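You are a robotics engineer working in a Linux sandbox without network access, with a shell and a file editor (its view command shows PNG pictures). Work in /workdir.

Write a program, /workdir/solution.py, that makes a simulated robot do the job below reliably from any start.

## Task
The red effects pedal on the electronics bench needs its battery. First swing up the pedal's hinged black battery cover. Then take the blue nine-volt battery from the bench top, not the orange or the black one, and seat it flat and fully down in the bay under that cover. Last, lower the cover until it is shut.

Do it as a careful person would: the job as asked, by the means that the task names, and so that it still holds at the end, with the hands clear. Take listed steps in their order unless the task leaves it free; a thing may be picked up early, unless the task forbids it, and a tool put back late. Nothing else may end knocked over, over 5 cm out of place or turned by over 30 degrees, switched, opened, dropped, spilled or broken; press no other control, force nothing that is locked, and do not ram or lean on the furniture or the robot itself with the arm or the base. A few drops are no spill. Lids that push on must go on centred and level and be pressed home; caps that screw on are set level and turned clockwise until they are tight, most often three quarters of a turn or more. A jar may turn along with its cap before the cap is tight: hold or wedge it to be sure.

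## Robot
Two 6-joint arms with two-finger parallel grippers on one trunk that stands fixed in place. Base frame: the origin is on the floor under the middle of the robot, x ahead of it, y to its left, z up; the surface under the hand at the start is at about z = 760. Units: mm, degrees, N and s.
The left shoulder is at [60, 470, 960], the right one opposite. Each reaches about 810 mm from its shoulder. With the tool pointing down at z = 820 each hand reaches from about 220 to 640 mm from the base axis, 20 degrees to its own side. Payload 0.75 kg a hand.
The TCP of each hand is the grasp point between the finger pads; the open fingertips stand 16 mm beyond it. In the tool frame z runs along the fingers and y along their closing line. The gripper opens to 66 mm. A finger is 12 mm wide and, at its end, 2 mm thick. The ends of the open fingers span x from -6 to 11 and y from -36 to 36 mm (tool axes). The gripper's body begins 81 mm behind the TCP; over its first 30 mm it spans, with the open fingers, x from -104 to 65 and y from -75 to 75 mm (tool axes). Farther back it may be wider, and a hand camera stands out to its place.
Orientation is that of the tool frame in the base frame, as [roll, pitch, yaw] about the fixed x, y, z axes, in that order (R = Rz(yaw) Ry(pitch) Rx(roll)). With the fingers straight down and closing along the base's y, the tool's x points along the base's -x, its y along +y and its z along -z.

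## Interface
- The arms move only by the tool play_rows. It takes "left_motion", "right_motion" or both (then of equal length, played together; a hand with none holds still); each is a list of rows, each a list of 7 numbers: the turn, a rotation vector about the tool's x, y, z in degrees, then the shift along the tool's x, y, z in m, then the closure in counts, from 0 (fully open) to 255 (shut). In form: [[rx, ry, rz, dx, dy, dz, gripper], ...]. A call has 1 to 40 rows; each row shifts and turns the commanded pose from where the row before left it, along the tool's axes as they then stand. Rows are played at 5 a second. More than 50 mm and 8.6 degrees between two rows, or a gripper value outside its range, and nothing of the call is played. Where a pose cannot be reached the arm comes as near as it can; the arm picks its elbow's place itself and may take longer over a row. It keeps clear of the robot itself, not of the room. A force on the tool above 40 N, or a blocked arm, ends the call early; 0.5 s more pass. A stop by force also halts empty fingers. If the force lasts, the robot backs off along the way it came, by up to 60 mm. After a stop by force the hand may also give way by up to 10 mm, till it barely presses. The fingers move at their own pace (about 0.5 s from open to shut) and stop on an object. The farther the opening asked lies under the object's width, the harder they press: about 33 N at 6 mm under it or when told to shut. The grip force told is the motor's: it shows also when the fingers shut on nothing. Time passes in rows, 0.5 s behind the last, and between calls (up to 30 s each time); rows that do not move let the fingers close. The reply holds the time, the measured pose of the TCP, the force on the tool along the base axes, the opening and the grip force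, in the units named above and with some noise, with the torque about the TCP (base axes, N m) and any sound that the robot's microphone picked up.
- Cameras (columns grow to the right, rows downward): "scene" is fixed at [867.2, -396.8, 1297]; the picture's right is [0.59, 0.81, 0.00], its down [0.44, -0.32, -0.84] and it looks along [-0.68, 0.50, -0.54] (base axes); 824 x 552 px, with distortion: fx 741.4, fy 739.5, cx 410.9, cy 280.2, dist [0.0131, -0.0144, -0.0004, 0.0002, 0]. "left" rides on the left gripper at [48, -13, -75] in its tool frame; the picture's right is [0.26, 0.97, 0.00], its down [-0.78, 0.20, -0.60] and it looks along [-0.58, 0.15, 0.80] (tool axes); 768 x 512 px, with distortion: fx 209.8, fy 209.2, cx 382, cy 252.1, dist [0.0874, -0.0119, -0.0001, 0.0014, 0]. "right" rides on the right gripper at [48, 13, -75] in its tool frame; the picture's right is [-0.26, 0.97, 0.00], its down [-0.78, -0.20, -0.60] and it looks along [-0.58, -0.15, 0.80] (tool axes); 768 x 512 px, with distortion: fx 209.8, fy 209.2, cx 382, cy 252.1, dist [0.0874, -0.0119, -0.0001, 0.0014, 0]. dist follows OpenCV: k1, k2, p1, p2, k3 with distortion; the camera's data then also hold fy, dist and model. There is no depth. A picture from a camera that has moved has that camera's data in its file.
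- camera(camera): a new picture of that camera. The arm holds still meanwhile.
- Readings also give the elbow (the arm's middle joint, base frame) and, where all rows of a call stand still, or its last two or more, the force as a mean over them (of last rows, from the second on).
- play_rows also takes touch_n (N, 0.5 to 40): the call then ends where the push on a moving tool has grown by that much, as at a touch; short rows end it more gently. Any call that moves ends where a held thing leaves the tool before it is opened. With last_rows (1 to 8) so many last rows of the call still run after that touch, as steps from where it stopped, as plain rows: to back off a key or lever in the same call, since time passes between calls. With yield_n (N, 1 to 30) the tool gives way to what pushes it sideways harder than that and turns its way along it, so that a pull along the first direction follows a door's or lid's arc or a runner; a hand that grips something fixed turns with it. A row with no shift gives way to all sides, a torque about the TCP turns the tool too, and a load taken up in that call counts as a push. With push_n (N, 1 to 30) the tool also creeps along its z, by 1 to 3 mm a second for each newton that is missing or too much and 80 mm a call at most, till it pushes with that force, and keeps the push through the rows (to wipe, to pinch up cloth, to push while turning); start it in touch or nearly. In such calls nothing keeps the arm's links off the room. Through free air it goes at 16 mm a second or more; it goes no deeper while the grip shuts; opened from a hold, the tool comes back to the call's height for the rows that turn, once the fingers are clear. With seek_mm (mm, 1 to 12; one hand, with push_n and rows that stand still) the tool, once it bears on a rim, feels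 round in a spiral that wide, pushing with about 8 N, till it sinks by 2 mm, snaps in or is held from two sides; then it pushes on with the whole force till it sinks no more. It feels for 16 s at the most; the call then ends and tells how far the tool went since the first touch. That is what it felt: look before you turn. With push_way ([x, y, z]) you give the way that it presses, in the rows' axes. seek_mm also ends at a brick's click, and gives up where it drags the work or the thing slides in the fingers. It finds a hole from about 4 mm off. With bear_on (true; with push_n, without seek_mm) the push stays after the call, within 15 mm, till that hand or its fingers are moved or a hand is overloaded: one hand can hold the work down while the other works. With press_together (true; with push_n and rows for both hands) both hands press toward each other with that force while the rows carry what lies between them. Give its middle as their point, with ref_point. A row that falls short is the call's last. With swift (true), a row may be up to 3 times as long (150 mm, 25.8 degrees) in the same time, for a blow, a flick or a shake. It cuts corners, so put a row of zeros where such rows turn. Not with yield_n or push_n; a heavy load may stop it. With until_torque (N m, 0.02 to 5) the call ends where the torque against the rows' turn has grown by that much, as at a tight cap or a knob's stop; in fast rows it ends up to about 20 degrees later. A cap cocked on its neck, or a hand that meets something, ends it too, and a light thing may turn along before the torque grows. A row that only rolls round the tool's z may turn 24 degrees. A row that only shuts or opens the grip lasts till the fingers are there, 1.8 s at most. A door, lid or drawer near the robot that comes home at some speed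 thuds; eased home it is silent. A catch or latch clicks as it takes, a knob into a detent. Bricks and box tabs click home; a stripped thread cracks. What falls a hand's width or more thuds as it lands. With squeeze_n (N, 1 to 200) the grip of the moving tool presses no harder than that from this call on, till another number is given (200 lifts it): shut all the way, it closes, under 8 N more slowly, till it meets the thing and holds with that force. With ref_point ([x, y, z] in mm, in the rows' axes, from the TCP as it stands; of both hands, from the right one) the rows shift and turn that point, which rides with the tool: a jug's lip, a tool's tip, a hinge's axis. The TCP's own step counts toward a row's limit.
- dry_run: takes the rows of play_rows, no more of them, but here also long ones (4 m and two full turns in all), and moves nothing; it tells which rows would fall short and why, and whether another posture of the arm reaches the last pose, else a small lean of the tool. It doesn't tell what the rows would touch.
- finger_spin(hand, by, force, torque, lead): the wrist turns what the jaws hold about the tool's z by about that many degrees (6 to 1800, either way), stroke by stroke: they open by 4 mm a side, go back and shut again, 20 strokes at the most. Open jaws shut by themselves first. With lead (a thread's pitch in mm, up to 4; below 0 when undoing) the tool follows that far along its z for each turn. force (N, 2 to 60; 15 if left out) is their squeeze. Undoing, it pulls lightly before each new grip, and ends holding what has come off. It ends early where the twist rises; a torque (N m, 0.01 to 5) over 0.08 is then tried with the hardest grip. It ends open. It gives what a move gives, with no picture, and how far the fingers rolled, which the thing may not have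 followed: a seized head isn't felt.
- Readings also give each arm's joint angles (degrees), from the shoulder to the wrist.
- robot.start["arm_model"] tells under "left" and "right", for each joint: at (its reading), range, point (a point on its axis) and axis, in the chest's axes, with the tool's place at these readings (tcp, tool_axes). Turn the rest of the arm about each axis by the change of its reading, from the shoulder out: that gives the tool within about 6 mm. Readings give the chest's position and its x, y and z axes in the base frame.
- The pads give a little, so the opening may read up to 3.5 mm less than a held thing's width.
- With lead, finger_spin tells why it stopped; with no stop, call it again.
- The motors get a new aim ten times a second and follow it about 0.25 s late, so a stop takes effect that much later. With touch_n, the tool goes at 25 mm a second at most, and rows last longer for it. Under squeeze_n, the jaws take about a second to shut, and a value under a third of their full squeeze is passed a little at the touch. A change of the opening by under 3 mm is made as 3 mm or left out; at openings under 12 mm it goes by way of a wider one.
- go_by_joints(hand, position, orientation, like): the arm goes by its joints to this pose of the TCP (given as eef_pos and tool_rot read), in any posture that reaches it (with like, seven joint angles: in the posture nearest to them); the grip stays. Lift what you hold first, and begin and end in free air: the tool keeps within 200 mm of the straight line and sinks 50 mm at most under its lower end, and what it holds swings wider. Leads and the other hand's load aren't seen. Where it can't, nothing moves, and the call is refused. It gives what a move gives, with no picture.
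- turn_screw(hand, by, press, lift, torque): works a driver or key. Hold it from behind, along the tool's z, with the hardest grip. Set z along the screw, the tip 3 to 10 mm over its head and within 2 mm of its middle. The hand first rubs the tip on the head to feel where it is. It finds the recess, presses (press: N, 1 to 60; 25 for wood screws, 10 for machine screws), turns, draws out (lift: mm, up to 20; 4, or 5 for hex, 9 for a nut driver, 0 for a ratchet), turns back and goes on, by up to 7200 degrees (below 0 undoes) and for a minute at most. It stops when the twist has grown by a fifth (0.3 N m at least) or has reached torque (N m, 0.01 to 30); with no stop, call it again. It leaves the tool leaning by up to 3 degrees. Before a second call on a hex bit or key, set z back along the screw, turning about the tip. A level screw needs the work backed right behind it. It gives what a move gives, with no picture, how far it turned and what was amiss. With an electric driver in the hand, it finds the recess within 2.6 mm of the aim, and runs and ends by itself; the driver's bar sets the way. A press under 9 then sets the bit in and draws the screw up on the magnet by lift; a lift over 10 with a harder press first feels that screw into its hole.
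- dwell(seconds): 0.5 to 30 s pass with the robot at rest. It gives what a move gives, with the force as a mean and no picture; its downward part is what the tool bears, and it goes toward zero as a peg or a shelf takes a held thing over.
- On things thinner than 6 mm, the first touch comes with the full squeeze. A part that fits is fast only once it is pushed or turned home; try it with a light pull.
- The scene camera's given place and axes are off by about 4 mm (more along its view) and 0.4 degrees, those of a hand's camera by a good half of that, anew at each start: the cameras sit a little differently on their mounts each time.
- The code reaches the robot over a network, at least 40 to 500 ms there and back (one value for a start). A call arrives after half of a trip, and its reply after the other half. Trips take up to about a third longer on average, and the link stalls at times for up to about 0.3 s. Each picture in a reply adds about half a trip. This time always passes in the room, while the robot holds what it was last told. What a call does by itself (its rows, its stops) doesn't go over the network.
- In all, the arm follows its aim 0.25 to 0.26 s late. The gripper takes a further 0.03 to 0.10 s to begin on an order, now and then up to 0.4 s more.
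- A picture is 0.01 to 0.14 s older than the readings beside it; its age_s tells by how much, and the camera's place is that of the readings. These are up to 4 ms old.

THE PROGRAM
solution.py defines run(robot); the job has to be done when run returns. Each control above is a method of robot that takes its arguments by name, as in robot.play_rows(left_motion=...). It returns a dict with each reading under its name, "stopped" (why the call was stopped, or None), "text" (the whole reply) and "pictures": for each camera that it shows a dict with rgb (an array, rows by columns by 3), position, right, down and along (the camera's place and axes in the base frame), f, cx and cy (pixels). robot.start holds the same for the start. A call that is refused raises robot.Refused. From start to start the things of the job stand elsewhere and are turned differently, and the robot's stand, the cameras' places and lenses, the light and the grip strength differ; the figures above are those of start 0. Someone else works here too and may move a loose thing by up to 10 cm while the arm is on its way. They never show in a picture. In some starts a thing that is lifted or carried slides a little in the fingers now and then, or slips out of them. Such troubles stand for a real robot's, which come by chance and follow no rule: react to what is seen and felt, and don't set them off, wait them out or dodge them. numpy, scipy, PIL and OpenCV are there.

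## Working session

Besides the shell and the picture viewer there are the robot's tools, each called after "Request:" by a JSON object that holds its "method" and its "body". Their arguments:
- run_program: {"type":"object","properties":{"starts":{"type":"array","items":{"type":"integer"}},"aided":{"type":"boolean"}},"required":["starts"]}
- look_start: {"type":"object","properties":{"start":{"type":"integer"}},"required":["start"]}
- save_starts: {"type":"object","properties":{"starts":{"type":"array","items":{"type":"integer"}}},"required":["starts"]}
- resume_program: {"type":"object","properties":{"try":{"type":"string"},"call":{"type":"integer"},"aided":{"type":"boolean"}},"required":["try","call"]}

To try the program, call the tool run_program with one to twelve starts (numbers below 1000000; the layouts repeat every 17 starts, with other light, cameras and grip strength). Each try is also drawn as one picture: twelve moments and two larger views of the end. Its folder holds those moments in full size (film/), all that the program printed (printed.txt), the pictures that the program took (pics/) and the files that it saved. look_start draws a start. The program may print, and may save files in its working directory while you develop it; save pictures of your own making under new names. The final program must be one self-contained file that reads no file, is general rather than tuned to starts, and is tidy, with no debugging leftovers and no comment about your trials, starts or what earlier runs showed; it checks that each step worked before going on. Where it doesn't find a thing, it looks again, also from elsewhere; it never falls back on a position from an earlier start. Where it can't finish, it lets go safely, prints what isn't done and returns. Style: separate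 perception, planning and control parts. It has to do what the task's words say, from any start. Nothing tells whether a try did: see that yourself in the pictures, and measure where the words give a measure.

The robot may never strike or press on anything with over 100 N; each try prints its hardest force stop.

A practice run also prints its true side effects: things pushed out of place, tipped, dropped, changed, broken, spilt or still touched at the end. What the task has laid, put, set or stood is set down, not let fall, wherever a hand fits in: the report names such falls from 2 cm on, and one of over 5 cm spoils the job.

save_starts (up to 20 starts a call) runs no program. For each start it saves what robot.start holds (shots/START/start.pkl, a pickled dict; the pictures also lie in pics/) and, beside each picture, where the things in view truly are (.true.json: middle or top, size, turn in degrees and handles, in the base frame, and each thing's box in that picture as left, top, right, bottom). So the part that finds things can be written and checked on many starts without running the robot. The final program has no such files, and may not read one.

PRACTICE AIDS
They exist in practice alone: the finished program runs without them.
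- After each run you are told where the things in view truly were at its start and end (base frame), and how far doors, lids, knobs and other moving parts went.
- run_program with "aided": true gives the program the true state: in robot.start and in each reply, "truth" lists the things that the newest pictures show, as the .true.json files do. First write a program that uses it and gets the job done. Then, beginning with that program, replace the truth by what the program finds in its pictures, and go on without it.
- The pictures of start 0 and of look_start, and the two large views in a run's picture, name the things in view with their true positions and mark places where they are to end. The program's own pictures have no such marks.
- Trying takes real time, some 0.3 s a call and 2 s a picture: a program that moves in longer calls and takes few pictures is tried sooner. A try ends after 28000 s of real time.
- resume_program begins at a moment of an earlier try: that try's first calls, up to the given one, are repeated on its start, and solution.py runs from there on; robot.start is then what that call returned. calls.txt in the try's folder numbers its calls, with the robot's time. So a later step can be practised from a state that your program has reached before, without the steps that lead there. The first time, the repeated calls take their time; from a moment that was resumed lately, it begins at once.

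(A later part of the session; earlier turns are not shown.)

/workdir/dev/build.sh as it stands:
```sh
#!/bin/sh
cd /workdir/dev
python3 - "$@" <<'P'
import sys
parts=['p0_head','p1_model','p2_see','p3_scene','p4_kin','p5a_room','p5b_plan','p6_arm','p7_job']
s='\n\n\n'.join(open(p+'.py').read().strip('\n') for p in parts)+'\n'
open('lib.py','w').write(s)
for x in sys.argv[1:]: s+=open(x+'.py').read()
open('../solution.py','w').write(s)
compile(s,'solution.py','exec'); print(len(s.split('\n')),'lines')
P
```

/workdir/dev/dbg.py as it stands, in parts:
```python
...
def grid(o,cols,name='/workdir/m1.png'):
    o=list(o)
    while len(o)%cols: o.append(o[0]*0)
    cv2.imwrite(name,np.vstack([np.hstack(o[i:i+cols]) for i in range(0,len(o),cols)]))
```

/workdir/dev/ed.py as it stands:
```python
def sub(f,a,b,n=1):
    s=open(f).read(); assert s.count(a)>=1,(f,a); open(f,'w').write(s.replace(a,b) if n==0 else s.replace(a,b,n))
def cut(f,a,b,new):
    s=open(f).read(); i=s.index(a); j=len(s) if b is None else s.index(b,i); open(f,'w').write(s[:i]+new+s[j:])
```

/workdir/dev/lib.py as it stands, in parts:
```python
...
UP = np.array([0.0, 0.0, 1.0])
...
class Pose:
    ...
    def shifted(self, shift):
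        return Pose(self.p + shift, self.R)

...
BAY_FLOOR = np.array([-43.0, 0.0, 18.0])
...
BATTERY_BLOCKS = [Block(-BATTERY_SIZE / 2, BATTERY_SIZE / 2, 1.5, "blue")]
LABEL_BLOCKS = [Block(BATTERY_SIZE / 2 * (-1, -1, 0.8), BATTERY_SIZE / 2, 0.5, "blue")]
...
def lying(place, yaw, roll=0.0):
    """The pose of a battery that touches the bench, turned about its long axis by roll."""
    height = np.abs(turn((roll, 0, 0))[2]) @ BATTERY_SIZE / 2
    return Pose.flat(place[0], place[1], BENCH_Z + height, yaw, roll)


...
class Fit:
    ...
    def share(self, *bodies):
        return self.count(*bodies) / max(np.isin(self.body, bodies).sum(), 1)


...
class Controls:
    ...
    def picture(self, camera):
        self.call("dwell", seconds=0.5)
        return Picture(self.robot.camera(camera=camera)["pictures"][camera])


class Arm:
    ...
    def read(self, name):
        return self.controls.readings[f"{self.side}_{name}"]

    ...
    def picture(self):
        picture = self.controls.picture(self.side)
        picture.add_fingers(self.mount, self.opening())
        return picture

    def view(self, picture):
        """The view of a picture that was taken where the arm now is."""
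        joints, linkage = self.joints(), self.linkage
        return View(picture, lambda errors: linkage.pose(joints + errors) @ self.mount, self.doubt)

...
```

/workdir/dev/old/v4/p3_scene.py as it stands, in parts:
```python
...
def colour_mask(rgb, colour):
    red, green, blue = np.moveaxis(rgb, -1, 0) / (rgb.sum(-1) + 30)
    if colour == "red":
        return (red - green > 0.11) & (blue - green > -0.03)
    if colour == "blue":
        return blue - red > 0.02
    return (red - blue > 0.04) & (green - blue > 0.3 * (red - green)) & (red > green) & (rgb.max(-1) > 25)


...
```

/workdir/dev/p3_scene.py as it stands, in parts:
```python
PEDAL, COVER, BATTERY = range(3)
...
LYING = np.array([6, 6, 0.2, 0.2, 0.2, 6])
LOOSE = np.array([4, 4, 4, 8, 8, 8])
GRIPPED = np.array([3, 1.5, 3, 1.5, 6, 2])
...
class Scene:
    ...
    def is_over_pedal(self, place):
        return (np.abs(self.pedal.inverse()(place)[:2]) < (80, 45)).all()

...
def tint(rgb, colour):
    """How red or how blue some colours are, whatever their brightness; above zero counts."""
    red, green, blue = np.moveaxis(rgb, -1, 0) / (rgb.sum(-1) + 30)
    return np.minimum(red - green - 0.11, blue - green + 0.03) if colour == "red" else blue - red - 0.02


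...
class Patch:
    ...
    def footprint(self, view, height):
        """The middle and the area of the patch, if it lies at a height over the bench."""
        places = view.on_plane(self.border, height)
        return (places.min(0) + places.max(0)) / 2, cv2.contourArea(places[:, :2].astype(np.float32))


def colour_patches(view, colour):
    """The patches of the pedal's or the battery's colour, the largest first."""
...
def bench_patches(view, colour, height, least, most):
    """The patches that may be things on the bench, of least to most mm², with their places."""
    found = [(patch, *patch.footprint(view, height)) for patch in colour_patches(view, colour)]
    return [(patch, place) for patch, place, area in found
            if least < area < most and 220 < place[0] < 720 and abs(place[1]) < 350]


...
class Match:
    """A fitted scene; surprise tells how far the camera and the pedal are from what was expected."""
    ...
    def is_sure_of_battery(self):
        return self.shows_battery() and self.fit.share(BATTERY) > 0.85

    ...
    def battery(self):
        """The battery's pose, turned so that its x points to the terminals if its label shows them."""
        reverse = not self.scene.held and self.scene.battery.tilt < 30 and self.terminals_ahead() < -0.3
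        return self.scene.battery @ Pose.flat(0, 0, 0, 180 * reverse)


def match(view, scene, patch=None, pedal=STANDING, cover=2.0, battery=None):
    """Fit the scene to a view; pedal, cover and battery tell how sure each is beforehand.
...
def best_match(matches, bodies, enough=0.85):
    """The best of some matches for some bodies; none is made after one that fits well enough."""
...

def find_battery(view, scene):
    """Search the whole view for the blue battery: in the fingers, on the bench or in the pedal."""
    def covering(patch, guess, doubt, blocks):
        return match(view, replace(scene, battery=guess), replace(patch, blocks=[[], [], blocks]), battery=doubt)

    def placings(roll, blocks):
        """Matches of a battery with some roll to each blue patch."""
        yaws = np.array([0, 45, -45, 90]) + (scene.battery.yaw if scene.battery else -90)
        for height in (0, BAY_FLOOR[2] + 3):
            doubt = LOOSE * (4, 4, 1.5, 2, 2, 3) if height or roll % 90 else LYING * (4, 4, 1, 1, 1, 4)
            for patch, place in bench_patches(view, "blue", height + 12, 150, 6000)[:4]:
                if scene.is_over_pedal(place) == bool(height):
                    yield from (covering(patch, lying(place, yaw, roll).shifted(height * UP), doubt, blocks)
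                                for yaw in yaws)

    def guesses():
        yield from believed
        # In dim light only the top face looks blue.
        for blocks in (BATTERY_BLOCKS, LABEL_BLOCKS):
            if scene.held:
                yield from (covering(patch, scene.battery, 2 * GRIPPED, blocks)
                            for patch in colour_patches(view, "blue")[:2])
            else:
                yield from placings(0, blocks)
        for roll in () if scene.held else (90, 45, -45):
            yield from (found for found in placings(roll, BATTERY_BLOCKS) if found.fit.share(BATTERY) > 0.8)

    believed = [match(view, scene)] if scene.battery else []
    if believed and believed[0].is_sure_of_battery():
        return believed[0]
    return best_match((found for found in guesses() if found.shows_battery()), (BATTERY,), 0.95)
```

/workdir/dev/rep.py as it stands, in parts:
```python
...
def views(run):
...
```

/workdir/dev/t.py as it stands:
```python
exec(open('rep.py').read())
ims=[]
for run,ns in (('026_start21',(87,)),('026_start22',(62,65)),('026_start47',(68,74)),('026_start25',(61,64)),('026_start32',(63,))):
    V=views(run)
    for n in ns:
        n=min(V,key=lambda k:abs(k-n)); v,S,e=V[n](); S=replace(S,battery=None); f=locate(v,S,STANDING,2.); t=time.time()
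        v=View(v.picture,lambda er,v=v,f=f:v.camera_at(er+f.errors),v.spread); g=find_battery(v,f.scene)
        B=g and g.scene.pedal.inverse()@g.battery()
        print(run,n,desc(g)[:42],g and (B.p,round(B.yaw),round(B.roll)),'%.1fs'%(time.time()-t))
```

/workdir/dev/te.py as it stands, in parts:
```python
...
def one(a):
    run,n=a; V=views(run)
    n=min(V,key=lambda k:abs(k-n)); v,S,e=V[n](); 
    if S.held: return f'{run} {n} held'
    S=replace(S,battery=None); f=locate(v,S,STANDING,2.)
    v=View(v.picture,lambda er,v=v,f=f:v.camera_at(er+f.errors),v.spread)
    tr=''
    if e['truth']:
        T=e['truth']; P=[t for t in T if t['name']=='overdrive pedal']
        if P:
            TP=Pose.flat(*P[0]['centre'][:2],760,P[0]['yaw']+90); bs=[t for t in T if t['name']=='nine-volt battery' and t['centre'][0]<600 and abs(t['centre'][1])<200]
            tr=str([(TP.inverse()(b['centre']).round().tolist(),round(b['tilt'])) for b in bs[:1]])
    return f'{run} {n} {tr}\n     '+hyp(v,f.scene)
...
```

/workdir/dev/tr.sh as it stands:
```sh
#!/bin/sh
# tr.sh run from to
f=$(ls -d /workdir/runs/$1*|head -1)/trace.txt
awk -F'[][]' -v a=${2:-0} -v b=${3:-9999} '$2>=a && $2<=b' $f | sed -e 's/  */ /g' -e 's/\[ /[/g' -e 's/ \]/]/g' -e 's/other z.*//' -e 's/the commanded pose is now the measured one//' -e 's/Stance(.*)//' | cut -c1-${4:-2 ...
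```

```bash
cd /workdir/dev; cat > tf.py <<'E'
exec(open('rep.py').read())
ims=[]
for run,n in (('025_start102',41),('025_start102',44),('025_start102',47),('025_start105',4),('025_start107',36),('025_start106',4)):
    V=views(run); v,S,e=V[n](); im=(255*(np.clip(v.picture.rgb[:,:,::-1],0,255)/255.)**.7).astype(np.uint8).copy()
    for p in colour_patches(v,'blue'):
        cv2.polylines(im,[p.border.astype(np.int32)],True,(0,255,0),1); pl,a=p.footprint(v,12); print(run,n,pl,round(a))
    cv2.putText(im,f'{run} {n}',(3,14),0,.5,(255,255,255),1); ims.append(im)
grid(ims,2)
E
python3 tf.py; ./tr.sh 025_start102 36 60 200
```

```text
025_start102 41 [514.    6.6 772. ] 891
025_start102 41 [18147.2 -7634.4  2192.7] 10213502
025_start102 41 [ -9445.4 -28652.1  20273.8] 1295373
025_start102 41 [ 15027.2 -32871.7   3056.1] 399039
025_start102 41 [-17305.2 -30211.7   9108.9] 311650
025_start102 41 [ 14973.3 -22526.4  24899.4] 668858
025_start102 41 [ 741.8 -575.   772. ] 8967
025_start102 41 [ 16104.  -19537.   26745.7] 351019
025_start102 44 [ 30243.5 -12942.9   1706.8] 408793412
025_start102 44 [ 542.2 -361.1  772. ] 25618
025_start102 44 [ 13793.6 -28441.7   2021. ] 163730167
025_start102 44 [1167.5 -496.1  772. ] 46081
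025_start102 44 [ 101.6 -689.7  772. ] 7358
025_start102 44 [ 24567.4 -38596.5  40628.7] 2129506
025_start102 44 [ 26588.7 -33631.4  43759.5] 1021652
025_start102 47 [1790.4 -407.8  772. ] 553588
025_start102 47 [ 530.8 -349.8  772. ] 14481
025_start102 47 [ -838.1 -2462.8   772. ] 418436
025_start102 47 [ 1066.9 -1490.1   772. ] 242179
025_start102 47 [-1176.5 -4329.1   772. ] 1378259
025_start102 47 [ 969.9 -317.9  772. ] 16200
025_start102 47 [ 62379.3 -70702.6   5624.8] 1264672
025_start102 47 [ 36781.8 -61551.6  62173.9] 4615002
025_start102 47 [ 39936.3 -53823.   67317. ] 2556771
025_start102 47 [3949.3 -289.2  772. ] 27647
025_start105 4 [572.7 229.2 772. ] 7372
025_start105 4 [ 564.4 -290.8  772. ] 11311
025_start105 4 [1439.4  -83.7  772. ] 195952
025_start105 4 [624.8 246.  772. ] 967
025_start105 4 [114025.8 -61418.3  66356.5] 6946418
025_start105 4 [ 67961.6 -43156.8   3405.9] 424933024
025_start105 4 [571.7 338.6 772. ] 114
025_start107 36 [ 692.4 -351.7  772. ] 32886
025_start107 36 [563.6 231.8 772. ] 10297
025_start107 36 [438.1  89.9 772. ] 509
025_start107 36 [1327.9  -32.   772. ] 91555
025_start107 36 [586.5 436.6 772. ] 1268
025_start107 36 [ 769.5 -570.1  772. ] 2175
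025_start107 36 [565.4 341.3 772. ] 369
025_start107 36 [ 977.3 -852.2  772. ] 3784
025_start107 36 [ 948.6 -163.4  772. ] 4358
025_start106 4 [ 696.6 -457.3  772. ] 31776
025_start106 4 [448.7 -96.  772. ] 1271
025_start106 4 [1132.1 -192.4  772. ] 72514
025_start106 4 [651.4 363.8 772. ] 1487
025_start106 4 [653.4 500.6 772. ] 617
025_start106 4 [578.1  95.9 772. ] 228
025_start106 4 [613.1 247.6 772. ] 326
025_start106 4 [592.4 141.5 772. ] 174
[36] push l [-0. -0. -21.4] at [500.6 -36.7 50.2] F [6.2, -7.0, 7.8] lead [-0. 1.8 1. 0.4 -0.4 1.6] q2 54.5 open 65.9
[37] push l [-0. -0. -26.] at [501.1 -36.9 51.9] F [-9.6, 9.3, 15.9] lead [-0.1 2.3 1.6 1.7 -0.3 -0.9] q2 54.4 open 65.9
[38] push l [-0. -0. -26.] at [501.4 -36.3 54.1] F [-7.1, 7.1, 16.0] lead [0.1 2.3 1.4 0.8 -0.9 -0.2] q2 54.3 open 65.9
[41] LOOK l ped 0.52/74 cov 0.62/42 bat 1.00/23 err [0. 0.1 -0. -0.2 -0.1 -0.3] P [552.3 -64.8] -1.5 cover 8.5 B [-42.8 86.8 8.5] -116 0 || P [570.0, -50.0] 1.0 0 cover 7.5 B [-42.5 87.8 8.] -116 0
[41] == swing_up  30 t 116.3
[42] go l 14 at [507.2 -35.8 77.4] miss [-0.1 0.3 3.5 -0.1 -0.1 0.3] touch
[44] LOOK l ped 0.60/144 cov 0.53/38 bat 0.00/0 err [0. -0. -0. 0. 0.1 -0.] P [552.4 -64.9] -1.4 cover 29.4 B [-42.7 87. 8.5] -116 0 || P [570.0, -50.0] 1.0 0 cover 28.4 B [-42.5 87.8 8.] -116 0
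[44] == swing_up  78 t 122.7
[45] go l 19 at [548.8 -35.4 110.2] miss [1.3 2. 1.2 -0. 0.2 0.3] touch
[47] LOOK l ped 0.46/74 cov 0.63/37 bat 0.00/0 err [0. 0. -0. -0. -0. -0.1] P [552.9 -64.9] -1.5 cover 74.7 B [-43.4 86.9 8.5] -116 0 || P [570.0, -50.0] 1.0 0 cover 75.8 B [-42.5 87.8 8.] -116 0
[47] == swing_up  94.0 t 130.0
[48] go l 9 at [569.5 -36. 112.8] miss [0.5 2.1 1.4 0.2 -0.4 0.3] touch
[50] LOOK l ped 0.63/61 cov 0.62/40 bat 0.00/0 err [-0. 0. -0. 0.1 -0. -0.] P [553.1 -65.4] -1.4 cover 93.9 B [-43.4 87.5 8.5] -116 0 || P [570.0, -50.0] 1.0 0 cover 94.8 B [-42.5 87.8 8.] -116 0
[51] go l 2 at [566. -34.8 108.2] miss [0. 0.5 6.4 0.3 -0.6 -0.] touch
[52] go l 6 at [551.2 5.8 127.5] miss [1.1 0.6 5.6 0.3 -0.7 0.1] touch
[53] go l 39 at [419.7 -61.8 126.9] miss [-1.6 -0.5 -1.9 0.1 -0.3 0.1] 
[55] LOOK l ped 0.89/232 cov 0.89/99 bat 0.91/58 err [0. 0.1 0.1 0.5 0. 0.] P [553.1 -64.9] -1.0 cover 95.0 B [-43.4 87.9 8.5] -117 0 || P [570.0, -50.0] 1.0 0 cover 95.1 B [-42.5 87.8 8.] -116 0
[55] == move_battery t 150.2
[55] == pick Grasp(side='left', quarter=1, tilt=25, height=3.5) t 150.2
[56] go l 10 at [509.6 21.6 89.1] miss [1.5 2.2 0. 0.4 -0.6 0.1] 
[58] LOOK l ped 0.90/222 cov 0.85/28 bat 1.00/64 err [-0. 0. 0. 0.3 0. 0.1] P [552.8 -65.1] -0.2 cover 94.0 B [-42.7 88.1 8.5] -116 0 || P [570.0, -50.0] 1.0 0 cover 95.1 B [-42.5 87.8 8.] -116 0
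[59] grip l 59 59.1
[60] go l 3 at [509.8 22.8 49.8] miss [0.5 0.4 0.2 0.1 -0.5 0.1] 
[60] settle l 0 [0.5 0.4 0.2 0.1 -0.5 0.1]
```

View /workdir/m1.png

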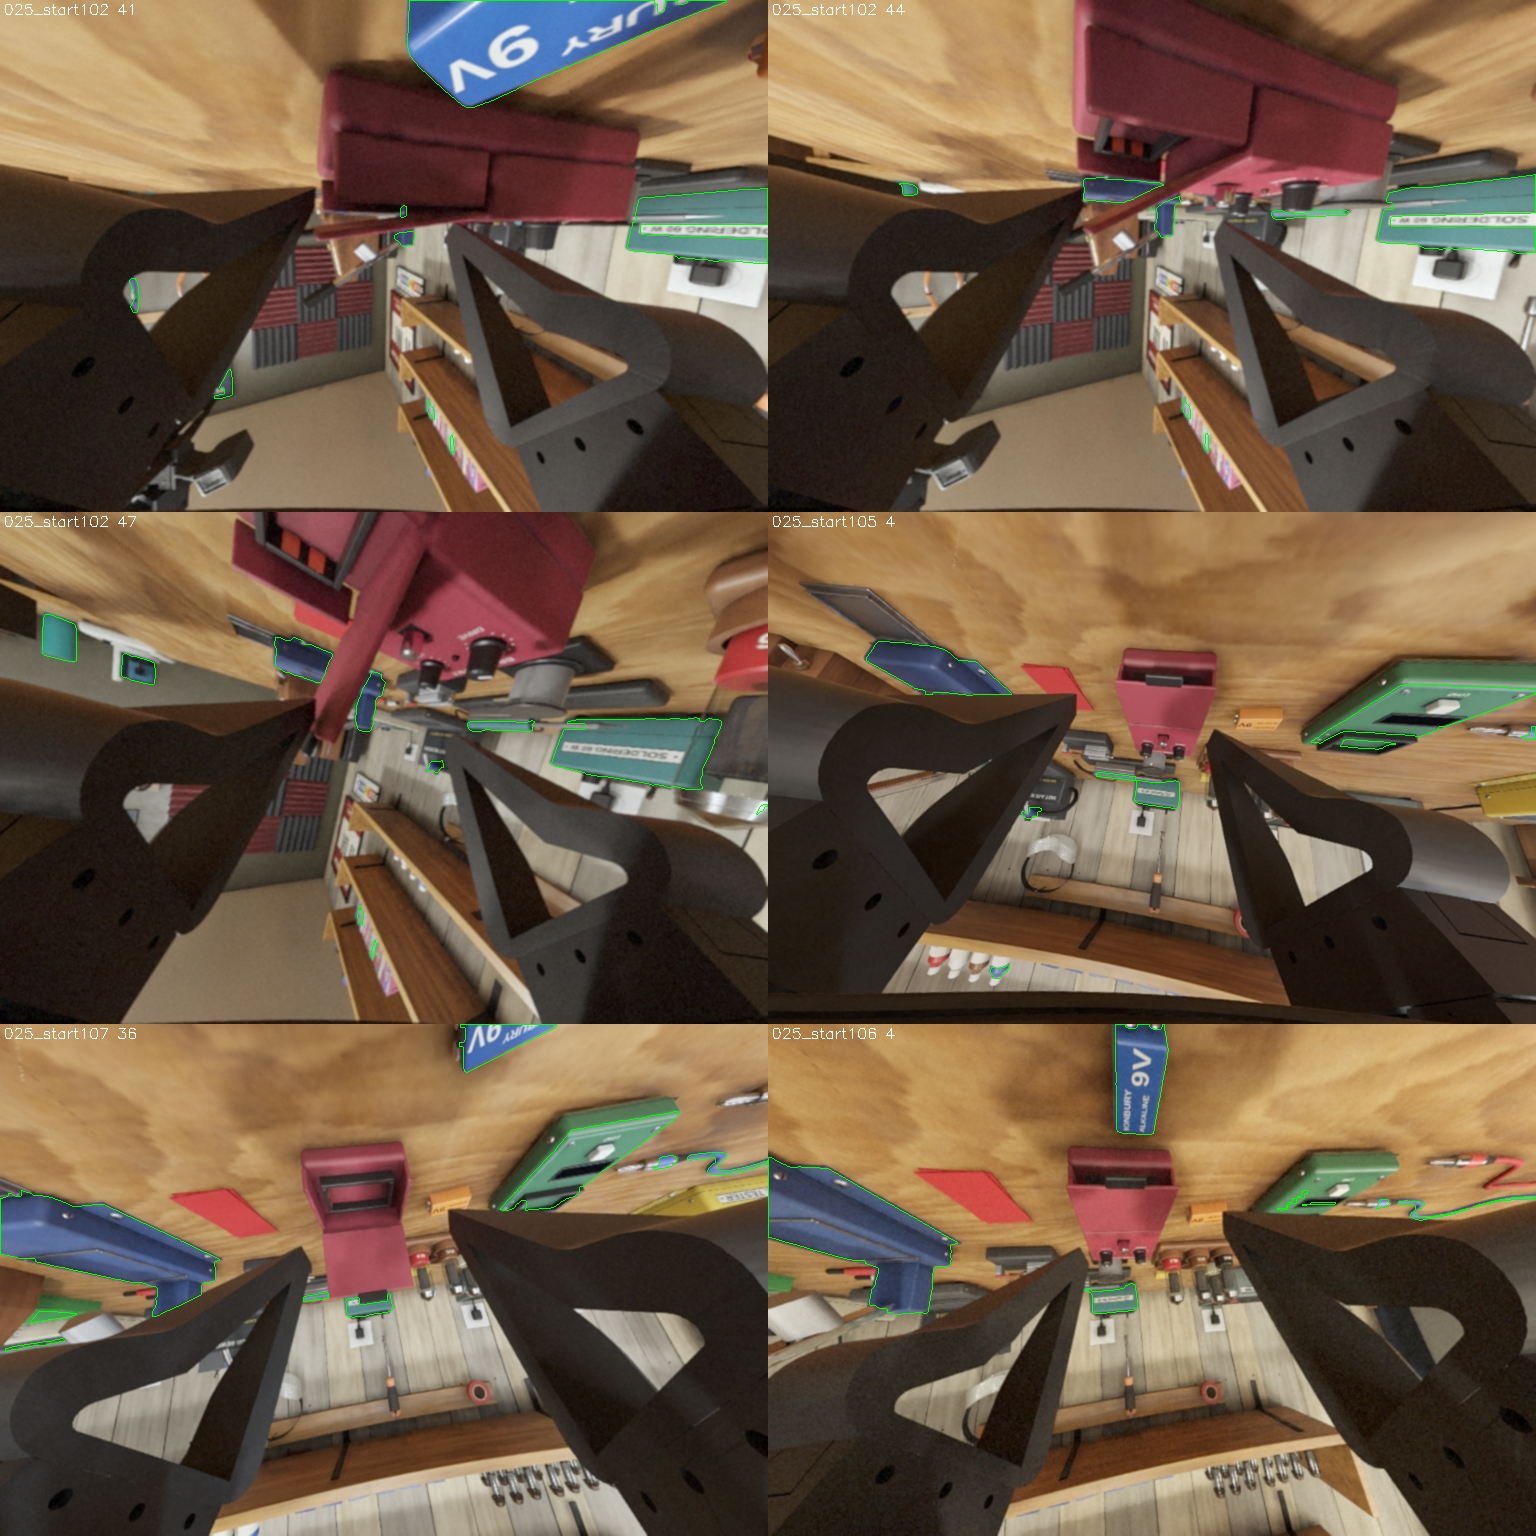

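```bash
cd /workdir/dev; python3 - <<'E'
from ed import *
sub('p3_scene.py','''    return np.minimum(red - green - 0.11, blue - green + 0.03) if colour == "red" else blue - red - 0.02
''','''    if colour == "red":
        return np.minimum(red - green - 0.11, blue - green + 0.03)
    return np.minimum(blue - red - 0.02, blue - green + 0.02)
''')
cut('p3_scene.py','def find_battery(view, scene):',None,'''def find_battery(view, scene):
    """Search the whole view for the blue battery: in the fingers, on the bench or in the pedal."""
    def covering(patch, guess, doubt, blocks):
        return match(view, replace(scene, battery=guess), replace(patch, blocks=[[], [], blocks]), battery=doubt)

    def placings(blocks, on_bench, in_pedal):
        """Matches to each blue patch, with some rolls for a battery on the bench and others in the pedal."""
        yaws = np.array([0, 45, -45, 90]) + (scene.battery.yaw if scene.battery else -90)
        for height, rolls, doubt in ((0, on_bench, LYING * (4, 4, 1, 1, 1, 4)),
                                     (BAY_FLOOR[2] + 3, in_pedal, LOOSE * (4, 4, 1.5, 2, 2, 3))):
            for patch, place in bench_patches(view, "blue", height + 12, 150, 6000)[:4]:
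                if scene.is_over_pedal(place) == bool(height):
                    yield from (covering(patch, lying(place, yaw, roll).shifted(height * UP), doubt, blocks)
                                for roll in rolls for yaw in yaws)

    def guesses():
        yield from believed
        # In dim light only the top face looks blue.
        for blocks in (BATTERY_BLOCKS, LABEL_BLOCKS):
            if scene.held:
                yield from (covering(patch, scene.battery, 2 * GRIPPED, blocks)
                            for patch in colour_patches(view, "blue")[:2])
            else:
                yield from placings(blocks, [0], [0])
        # Only a hand's camera is near enough to tell that a battery lies on its side.
        if view.picture.mount and not scene.held:
            yield from filter(Match.is_sure_of_battery, placings(BATTERY_BLOCKS, [90], [90, 45, -45]))

    believed = [match(view, scene)] if scene.battery else []
    if believed and believed[0].is_sure_of_battery():
        return believed[0]
    return best_match(filter(Match.shows_battery, guesses()), (BATTERY,), 0.95)
''')
sub('p3_scene.py','self.fit.share(BATTERY) > 0.85','self.fit.share(BATTERY) > 0.82')
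E
./build.sh x1; export OMP_NUM_THREADS=1; python3 ta.py; python3 t.py
```

```text
1752 lines
0 ped 0.94/151 d [-0.9  0.2] -0.4 bat 0.78/35 d [ 0.2 -1.2] -0.0 roll 0 term 0.96 blue 0.12 n 4 7.7s
1 ped 0.93/138 d [-3.2 -0.4] -0.2 bat 0.91/31 d [-2.3  0.1] 0.3 roll -0 term 0.00 blue 0.12 n 2 4.2s
2 ped 0.95/221 d [-7.2 -3.5] 0.0 bat 0.67/43 d [-7.  -3.4] -2.3 roll 0 term 1.38 blue 0.17 n 4 7.6s
3 ped 0.82/149 d [ 1.7 -6.6] -0.2 bat 1.00/64 d [ 1.6 -5.7] 1.7 roll -0 term 1.11 blue 0.19 n 3 1.5s
4 ped 0.76/189 d [2.9 1.9] -0.5 bat 0.94/48 d [4.7 1.9] -2.5 roll 0 term 1.00 blue 0.18 n 4 10.3s
5 ped 0.78/186 d [ 3.9 -2.6] -0.2 bat 0.86/37 d [ 4.2 -2.9] -0.2 roll -0 term 0.58 blue 0.09 n 3 7.1s
6 ped 0.75/150 d [-7.3  0.4] -0.1 bat 0.84/54 d [-7.6  1.1] -0.5 roll 0 term 1.02 blue 0.16 n 4 8.7s
7 ped 0.86/195 d [-7.   6.9] 0.2 bat 1.00/64 d [-7.7  6.4] -1.0 roll 0 term 0.72 blue 0.13 n 2 3.3s
8 ped 1.00/214 d [ 4.1 -2.8] -0.0 bat 0.86/55 d [ 4.1 -3.6] 2.4 roll -0 term 1.36 blue 0.17 n 3 6.4s
9 ped 0.97/208 d [-1.1 -5.3] 0.2 bat 0.82/50 d [-1.5 -6. ] 0.5 roll -0 term 0.26 blue 0.09 n 2 4.8s
10 ped 0.91/196 d [-5.1  1. ] -0.2 bat 1.00/64 d [-5.8  2.1] -0.4 roll 0 term 1.01 blue 0.16 n 1 0.6s
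11 ped 0.81/164 d [-1.5  2.6] 0.3 bat 0.94/60 d [-2.2  1.6] 0.5 roll -0 term 0.36 blue 0.06 n 2 6.7s
12 ped 1.00/147 d [-1.2 -0.1] -0.3 bat 0.80/51 d [0.6 0.2] -0.6 roll -0 term 0.91 blue 0.14 n 3 6.1s
13 ped 0.93/212 d [-3.  -7.7] 0.4 bat 0.88/56 d [-4.2 -7.8] -0.3 roll 0 term 0.82 blue 0.13 n 3 6.3s
14 ped 0.99/151 d [ 6.7 -0.8] 0.2 bat 0.98/63 d [ 5.4 -1.2] 0.4 roll -0 term 0.52 blue 0.11 n 2 0.8s
15 ped 0.90/209 d [-8.5  4.5] -0.1 bat 0.88/56 d [-7.9  4. ] -2.1 roll 0 term 0.88 blue 0.16 n 2 4.3s
16 ped 0.80/158 d [-0.8 -1.9] -0.1 bat 1.00/64 d [-1.3 -1.2] 0.9 roll 0 term 1.35 blue 0.21 n 4 1.4s
026_start21 87 ped 0.90/229 cov 0.85/93 bat 0.92/55 err [ (array([-103. ,   -1.6,    8.5]), -99, 0) 12.4s
026_start22 62 ped 0.91/220 cov 0.87/97 bat 1.00/64 err [ (array([-101. ,   -0.5,   13. ]), -85, 90) 9.2s
026_start22 66 ped 0.86/207 cov 0.88/98 bat 1.00/64 err [ (array([-101. ,   -0.6,   13. ]), -85, 90) 6.0s
026_start47 68 ped 0.96/254 cov 0.88/98 bat 0.84/54 err [ (array([-109.5,    8.7,   13. ]), -97, 90) 12.1s
026_start47 74 ped 0.87/233 cov 0.99/110 bat 1.00/64 err  (array([-109.5,    8.9,   13. ]), -97, 90) 3.2s
026_start25 61 ped 0.86/186 cov 0.88/97 bat 0.98/62 err [ (array([-36.7,   3.2,  30.6]), -87, 9) 5.1s
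026_start25 64 ped 0.73/135 cov 1.00/86 bat 1.00/57 err [ (array([-37.6,   2.4,  30.2]), -94, 92) 6.9s
026_start32 63 ped 0.93/154 cov 0.89/99 bat 1.00/64 err [ (array([-61.3,  -0.8,  35.4]), -90, 0) 3.1s
```

```bash
cd /workdir/dev; python3 - <<'E'
from ed import *
sub('p3_scene.py','self.fit.share(BATTERY) > 0.82','self.fit.share(BATTERY) > 0.85')
sub('p3_scene.py','''            yield from filter(Match.is_sure_of_battery, placings(BATTERY_BLOCKS, [90], [90, 45, -45]))
''','''            yield from (found for found in placings(BATTERY_BLOCKS, [90], [90, 45, -45])
                        if found.fit.share(BATTERY) > 0.8)
''')
E
./build.sh x1 x3q x3
```

```text
1769 lines
```

Request:
{"method": "run_program", "body": {"starts": [22,47,25,21], "aided": true}}

```text
start 22: the program ran to its end; ended at 212 s after 118 calls; force stops 1, the hardest at 40 N; side effects: none; picture: runs/027_start22/film.png
truly, at the start (base frame, mm): overdrive battery cover middle [521.0, 0.0, 802.0], turned to -0.0 degrees (shut 0.0, open 100.0); nine-volt battery middle [458.0, 15.0, 768.0], turned -73.0 degrees; overdrive battery bay top [527.0, 0.0, 778.0], turned -90.0 degrees; pick punch lever middle [555.0, -270.0, 903.0], turned to -0.0 degrees (shut 0.0, open 50.0); celluloid strip middle [570.0, -135.0, 762.0], turned -84.0 degrees; celluloid strip middle [570.0, -135.0, 761.0], turned -90.0 degrees; metronome pendulum middle [544.0, -452.0, 884.0], turned to 0.0 degrees (shut -30.0, open 30.0); metronome tempo weight middle [541.0, -451.0, 873.0], slid to -0.0 (shut 0.0, open 80.0); overdrive footswitch middle [584.0, 0.0, 810.0], slid to -0.0 (shut 0.0, open 3.0); overdrive level knob middle [616.0, -22.0, 813.0], turned to 135.0 degrees (shut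 0.0, open 270.0); metronome catch middle [529.0, -411.0, 780.0], turned to -0.0 degrees (shut 0.0, open 48.0); overdrive pedal middle [570.0, 0.0, 782.0], turned -90.0 degrees; overdrive drive knob middle [616.0, 22.0, 813.0], turned to 67.5 degrees (shut 0.0, open 270.0); metronome middle [584.0, -459.0, 865.0], turned -100.0 degrees; wired jack plug middle [710.0, -145.0, 796.0], turned -90.0 degrees; battery tester load button middle [514.0, 210.0, 792.0], slid to -0.0 (shut 0.0, open 3.0)
truly, at the end (base frame, mm): 
truly, parts that move: overdrive battery cover turns from 0 (shut) to 100 (open) degrees: -0 at the start, -0 to 94.4 on the way, -0 at the end; pick punch lever turns from 0 (shut) to 50 (open) degrees: -0 at the start, -0 to -0 on the way, -0 at the end; metronome pendulum turns from -30 (shut) to 30 (open) degrees: 0 at the start, 0 to 0 on the way, 0 at the end; metronome tempo weight slides from 0 (shut) to 80 (open) mm: -0 at the start, -0 to -0 on the way, -0 at the end; overdrive footswitch slides from 0 (shut) to 3 (open) mm: -0 at the start, -0 to -0 on the way, -0 at the end; overdrive level knob turns from 0 (shut) to 270 (open) degrees: 135 at the start, 135 to 135 on the way, 135 at the end; metronome catch turns from 0 (shut) to 48 (open) degrees: -0 at the start, -0 to -0 on the way, -0 at the end; overdrive drive knob turns from 0 (shut) to 270 (open) degrees: 67.5 at the start, 67.5 to 67.5 on the way, 67.5 at the end

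start 47: the program ran to its end; ended at 280 s after 122 calls; force stops 1, the hardest at 40 N; side effects: none; picture: runs/027_start47/film.png
truly, at the start (base frame, mm): overdrive battery cover middle [521.0, -50.0, 802.0], turned to -0.0 degrees (shut 0.0, open 100.0); nine-volt battery middle [454.0, 26.0, 768.0], turned -29.0 degrees; overdrive battery bay top [527.0, -50.0, 778.0], turned -90.0 degrees; pick punch lever middle [555.0, -320.0, 903.0], turned to -0.0 degrees (shut 0.0, open 50.0); overdrive footswitch middle [584.0, -50.0, 810.0], slid to -0.0 (shut 0.0, open 3.0); celluloid strip middle [570.0, -185.0, 762.0], turned -84.0 degrees; celluloid strip middle [570.0, -185.0, 761.0], turned -90.0 degrees; overdrive level knob middle [616.0, -72.0, 813.0], turned to 135.0 degrees (shut 0.0, open 270.0); battery tester load button middle [514.0, 160.0, 792.0], slid to -0.0 (shut 0.0, open 3.0); overdrive pedal middle [570.0, -50.0, 782.0], turned -90.0 degrees; overdrive drive knob middle [616.0, -28.0, 813.0], turned to 67.5 degrees (shut 0.0, open 270.0); battery tester middle [550.0, 160.0, 779.0], turned -90.0 degrees; nine-volt battery middle [585.0, 60.0, 768.0], turned -82.0 degrees; metronome pendulum middle [544.0, -502.0, 884.0], turned to 0.0 degrees (shut -30.0, open 30.0); metronome tempo weight middle [541.0, -501.0, 873.0], slid to -0.0 (shut 0.0, open 80.0); second red patch lead plug middle [510.0, 293.0, 766.0], turned -179.0 degrees
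truly, at the end (base frame, mm): overdrive battery cover middle [522.0, -56.0, 802.0], turned to -0.0 degrees (shut 0.0, open 100.0); nine-volt battery middle [528.0, -55.0, 786.0], turned -87.0 degrees; overdrive battery bay top [528.0, -56.0, 778.0], turned -87.0 degrees; pick punch lever middle [555.0, -320.0, 903.0], turned to -0.0 degrees (shut 0.0, open 50.0); second red patch lead plug middle [510.0, 293.0, 766.0], turned -179.0 degrees; battery tester load button middle [514.0, 160.0, 792.0], slid to -0.0 (shut 0.0, open 3.0); metronome pendulum middle [544.0, -502.0, 884.0], turned to 0.0 degrees (shut -30.0, open 30.0); celluloid strip middle [570.0, -185.0, 762.0], turned -84.0 degrees; celluloid strip middle [570.0, -185.0, 761.0], turned -90.0 degrees; battery tester middle [550.0, 160.0, 779.0], turned -90.0 degrees; second blue patch lead plug middle [580.0, 283.0, 766.0], turned -179.0 degrees; red patch lead middle [530.0, 460.0, 764.0]; overdrive footswitch middle [585.0, -53.0, 810.0], slid to -0.0 (shut 0.0, open 3.0); metronome middle [583.0, -509.0, 865.0], turned -100.0 degrees; overdrive level knob middle [618.0, -73.0, 813.0], turned to 135.0 degrees (shut 0.0, open 270.0); overdrive pedal middle [571.0, -54.0, 782.0], turned -87.0 degrees
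truly, parts that move: overdrive battery cover turns from 0 (shut) to 100 (open) degrees: -0 at the start, -0 to 97.5 on the way, -0 at the end; pick punch lever turns from 0 (shut) to 50 (open) degrees: -0 at the start, -0 to -0 on the way, -0 at the end; overdrive footswitch slides from 0 (shut) to 3 (open) mm: -0 at the start, -0 to -0 on the way, -0 at the end; overdrive level knob turns from 0 (shut) to 270 (open) degrees: 135 at the start, 135 to 135 on the way, 135 at the end; battery tester load button slides from 0 (shut) to 3 (open) mm: -0 at the start, -0 to -0 on the way, -0 at the end; overdrive drive knob turns from 0 (shut) to 270 (open) degrees: 67.5 at the start, 67.5 to 67.5 on the way, 67.5 at the end; metronome pendulum turns from -30 (shut) to 30 (open) degrees: 0 at the start, 0 to 0 on the way, 0 at the end; metronome tempo weight slides from 0 (shut) to 80 (open) mm: -0 at the start, -0 to -0 on the way, -0 at the end

start 25: the program ran to its end; ended at 388 s after 142 calls; force stops 0; side effects: none; picture: runs/027_start25/film.png
truly, at the start (base frame, mm): overdrive battery cover middle [521.0, -50.0, 802.0], turned to -0.0 degrees (shut 0.0, open 100.0); nine-volt battery middle [428.0, 110.0, 768.0], turned -47.0 degrees; overdrive battery bay top [527.0, -50.0, 778.0], turned -90.0 degrees; pick punch lever middle [555.0, -320.0, 903.0], turned to -0.0 degrees (shut 0.0, open 50.0); battery tester load button middle [514.0, 160.0, 792.0], slid to -0.0 (shut 0.0, open 3.0); battery tester middle [550.0, 160.0, 779.0], turned -90.0 degrees; nine-volt battery middle [585.0, 60.0, 768.0], turned -82.0 degrees; overdrive footswitch middle [584.0, -50.0, 810.0], slid to -0.0 (shut 0.0, open 3.0); celluloid strip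 middle [570.0, -185.0, 762.0], turned -84.0 degrees; celluloid strip middle [570.0, -185.0, 761.0], turned -90.0 degrees; second red patch lead plug middle [510.0, 293.0, 766.0], turned -179.0 degrees; overdrive drive knob middle [616.0, -28.0, 813.0], turned to 67.5 degrees (shut 0.0, open 270.0); overdrive pedal middle [570.0, -50.0, 782.0], turned -90.0 degrees; overdrive level knob middle [616.0, -72.0, 813.0], turned to 135.0 degrees (shut 0.0, open 270.0); second blue patch lead plug middle [580.0, 283.0, 766.0], turned -179.0 degrees; metronome pendulum middle [544.0, -502.0, 884.0], turned to 0.0 degrees (shut -30.0, open 30.0)
truly, at the end (base frame, mm): overdrive battery cover middle [521.0, -48.0, 802.0], turned to -0.0 degrees (shut 0.0, open 100.0); nine-volt battery middle [526.0, -49.0, 786.0], turned -91.0 degrees; overdrive battery bay top [527.0, -48.0, 778.0], turned -91.0 degrees; pick punch lever middle [555.0, -320.0, 903.0], turned to -0.0 degrees (shut 0.0, open 50.0); second red patch lead plug middle [510.0, 293.0, 766.0], turned -179.0 degrees; battery tester load button middle [514.0, 160.0, 792.0], slid to -0.0 (shut 0.0, open 3.0); battery tester middle [550.0, 160.0, 779.0], turned -90.0 degrees; metronome pendulum middle [544.0, -502.0, 884.0], turned to 0.0 degrees (shut -30.0, open 30.0); second blue patch lead plug middle [580.0, 283.0, 766.0], turned -179.0 degrees; celluloid strip middle [570.0, -185.0, 762.0], turned -84.0 degrees; celluloid strip middle [570.0, -185.0, 761.0], turned -90.0 degrees; red patch lead middle [530.0, 460.0, 764.0]; overdrive footswitch middle [584.0, -50.0, 810.0], slid to -0.0 (shut 0.0, open 3.0); metronome middle [583.0, -509.0, 865.0], turned -100.0 degrees; overdrive level knob middle [616.0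, -72.0, 813.0], turned to 135.0 degrees (shut 0.0, open 270.0); overdrive pedal middle [570.0, -49.0, 782.0], turned -91.0 degrees
truly, parts that move: overdrive battery cover turns from 0 (shut) to 100 (open) degrees: -0 at the start, -0 to 93.3 on the way, -0 at the end; pick punch lever turns from 0 (shut) to 50 (open) degrees: -0 at the start, -0 to -0 on the way, -0 at the end; battery tester load button slides from 0 (shut) to 3 (open) mm: -0 at the start, -0 to -0 on the way, -0 at the end; overdrive footswitch slides from 0 (shut) to 3 (open) mm: -0 at the start, -0 to -0 on the way, -0 at the end; overdrive drive knob turns from 0 (shut) to 270 (open) degrees: 67.5 at the start, 67.5 to 67.5 on the way, 67.5 at the end; overdrive level knob turns from 0 (shut) to 270 (open) degrees: 135 at the start, 135 to 135 on the way, 135 at the end; metronome pendulum turns from -30 (shut) to 30 (open) degrees: 0 at the start, 0 to 0 on the way, 0 at the end

start 21: the program ran to its end; ended at 337 s after 149 calls; force stops 0; side effects: none; picture: runs/027_start21/film.png
truly, at the start (base frame, mm): overdrive battery cover middle [521.0, -100.0, 802.0], turned to -0.0 degrees (shut 0.0, open 100.0); nine-volt battery middle [448.0, -92.0, 768.0], turned 179.0 degrees; overdrive battery bay top [527.0, -100.0, 778.0], turned -90.0 degrees; battery tester load button middle [514.0, 110.0, 792.0], slid to -0.0 (shut 0.0, open 3.0); pick punch lever middle [555.0, -370.0, 903.0], turned to -0.0 degrees (shut 0.0, open 50.0); battery tester middle [550.0, 110.0, 779.0], turned -90.0 degrees; nine-volt battery middle [585.0, 10.0, 768.0], turned -82.0 degrees; overdrive footswitch middle [584.0, -100.0, 810.0], slid to -0.0 (shut 0.0, open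 3.0); overdrive drive knob middle [616.0, -78.0, 813.0], turned to 67.5 degrees (shut 0.0, open 270.0); overdrive pedal middle [570.0, -100.0, 782.0], turned -90.0 degrees; second red patch lead plug middle [510.0, 243.0, 766.0], turned -179.0 degrees; overdrive level knob middle [616.0, -122.0, 813.0], turned to 135.0 degrees (shut 0.0, open 270.0); celluloid strip middle [570.0, -235.0, 762.0], turned -84.0 degrees; celluloid strip middle [570.0, -235.0, 761.0], turned -90.0 degrees; second blue patch lead plug middle [580.0, 233.0, 766.0], turned -179.0 degrees; vacuum tube middle [706.0, 40.0, 821.0], turned -90.0 degrees
truly, at the end (base frame, mm): overdrive battery cover middle [521.0, -97.0, 802.0], turned to -0.0 degrees (shut 0.0, open 100.0); nine-volt battery middle [526.0, -97.0, 786.0], turned -92.0 degrees; overdrive battery bay top [527.0, -97.0, 778.0], turned -91.0 degrees; pick punch lever middle [555.0, -370.0, 903.0], turned to -0.0 degrees (shut 0.0, open 50.0); second red patch lead plug middle [510.0, 243.0, 766.0], turned -179.0 degrees; battery tester load button middle [514.0, 110.0, 792.0], slid to -0.0 (shut 0.0, open 3.0); red patch lead middle [530.0, 410.0, 764.0]; celluloid strip middle [570.0, -235.0, 762.0], turned -84.0 degrees; celluloid strip middle [570.0, -235.0, 761.0], turned -90.0 degrees; second blue patch lead plug middle [580.0, 233.0, 766.0], turned -179.0 degrees; battery tester middle [550.0, 110.0, 779.0], turned -90.0 degrees; overdrive footswitch middle [584.0, -99.0, 810.0], slid to -0.0 (shut 0.0, open 3.0); overdrive level knob middle [615.0, -121.0, 813.0], turned to 135.0 degrees (shut 0.0, open 270.0); overdrive pedal middle [570.0, -98.0, 782.0], turned -91.0 degrees; blue patch lead middle [600.0, 400.0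, 764.0]; overdrive drive knob middle [616.0, -77.0, 813.0], turned to 67.5 degrees (shut 0.0, open 270.0)
truly, parts that move: overdrive battery cover turns from 0 (shut) to 100 (open) degrees: -0 at the start, -0 to 94.6 on the way, -0 at the end; battery tester load button slides from 0 (shut) to 3 (open) mm: -0 at the start, -0 to -0 on the way, -0 at the end; pick punch lever turns from 0 (shut) to 50 (open) degrees: -0 at the start, -0 to -0 on the way, -0 at the end; overdrive footswitch slides from 0 (shut) to 3 (open) mm: -0 at the start, -0 to -0 on the way, -0 at the end; overdrive drive knob turns from 0 (shut) to 270 (open) degrees: 67.5 at the start, 67.5 to 67.5 on the way, 67.5 at the end; overdrive level knob turns from 0 (shut) to 270 (open) degrees: 135 at the start, 135 to 135 on the way, 135 at the end
```

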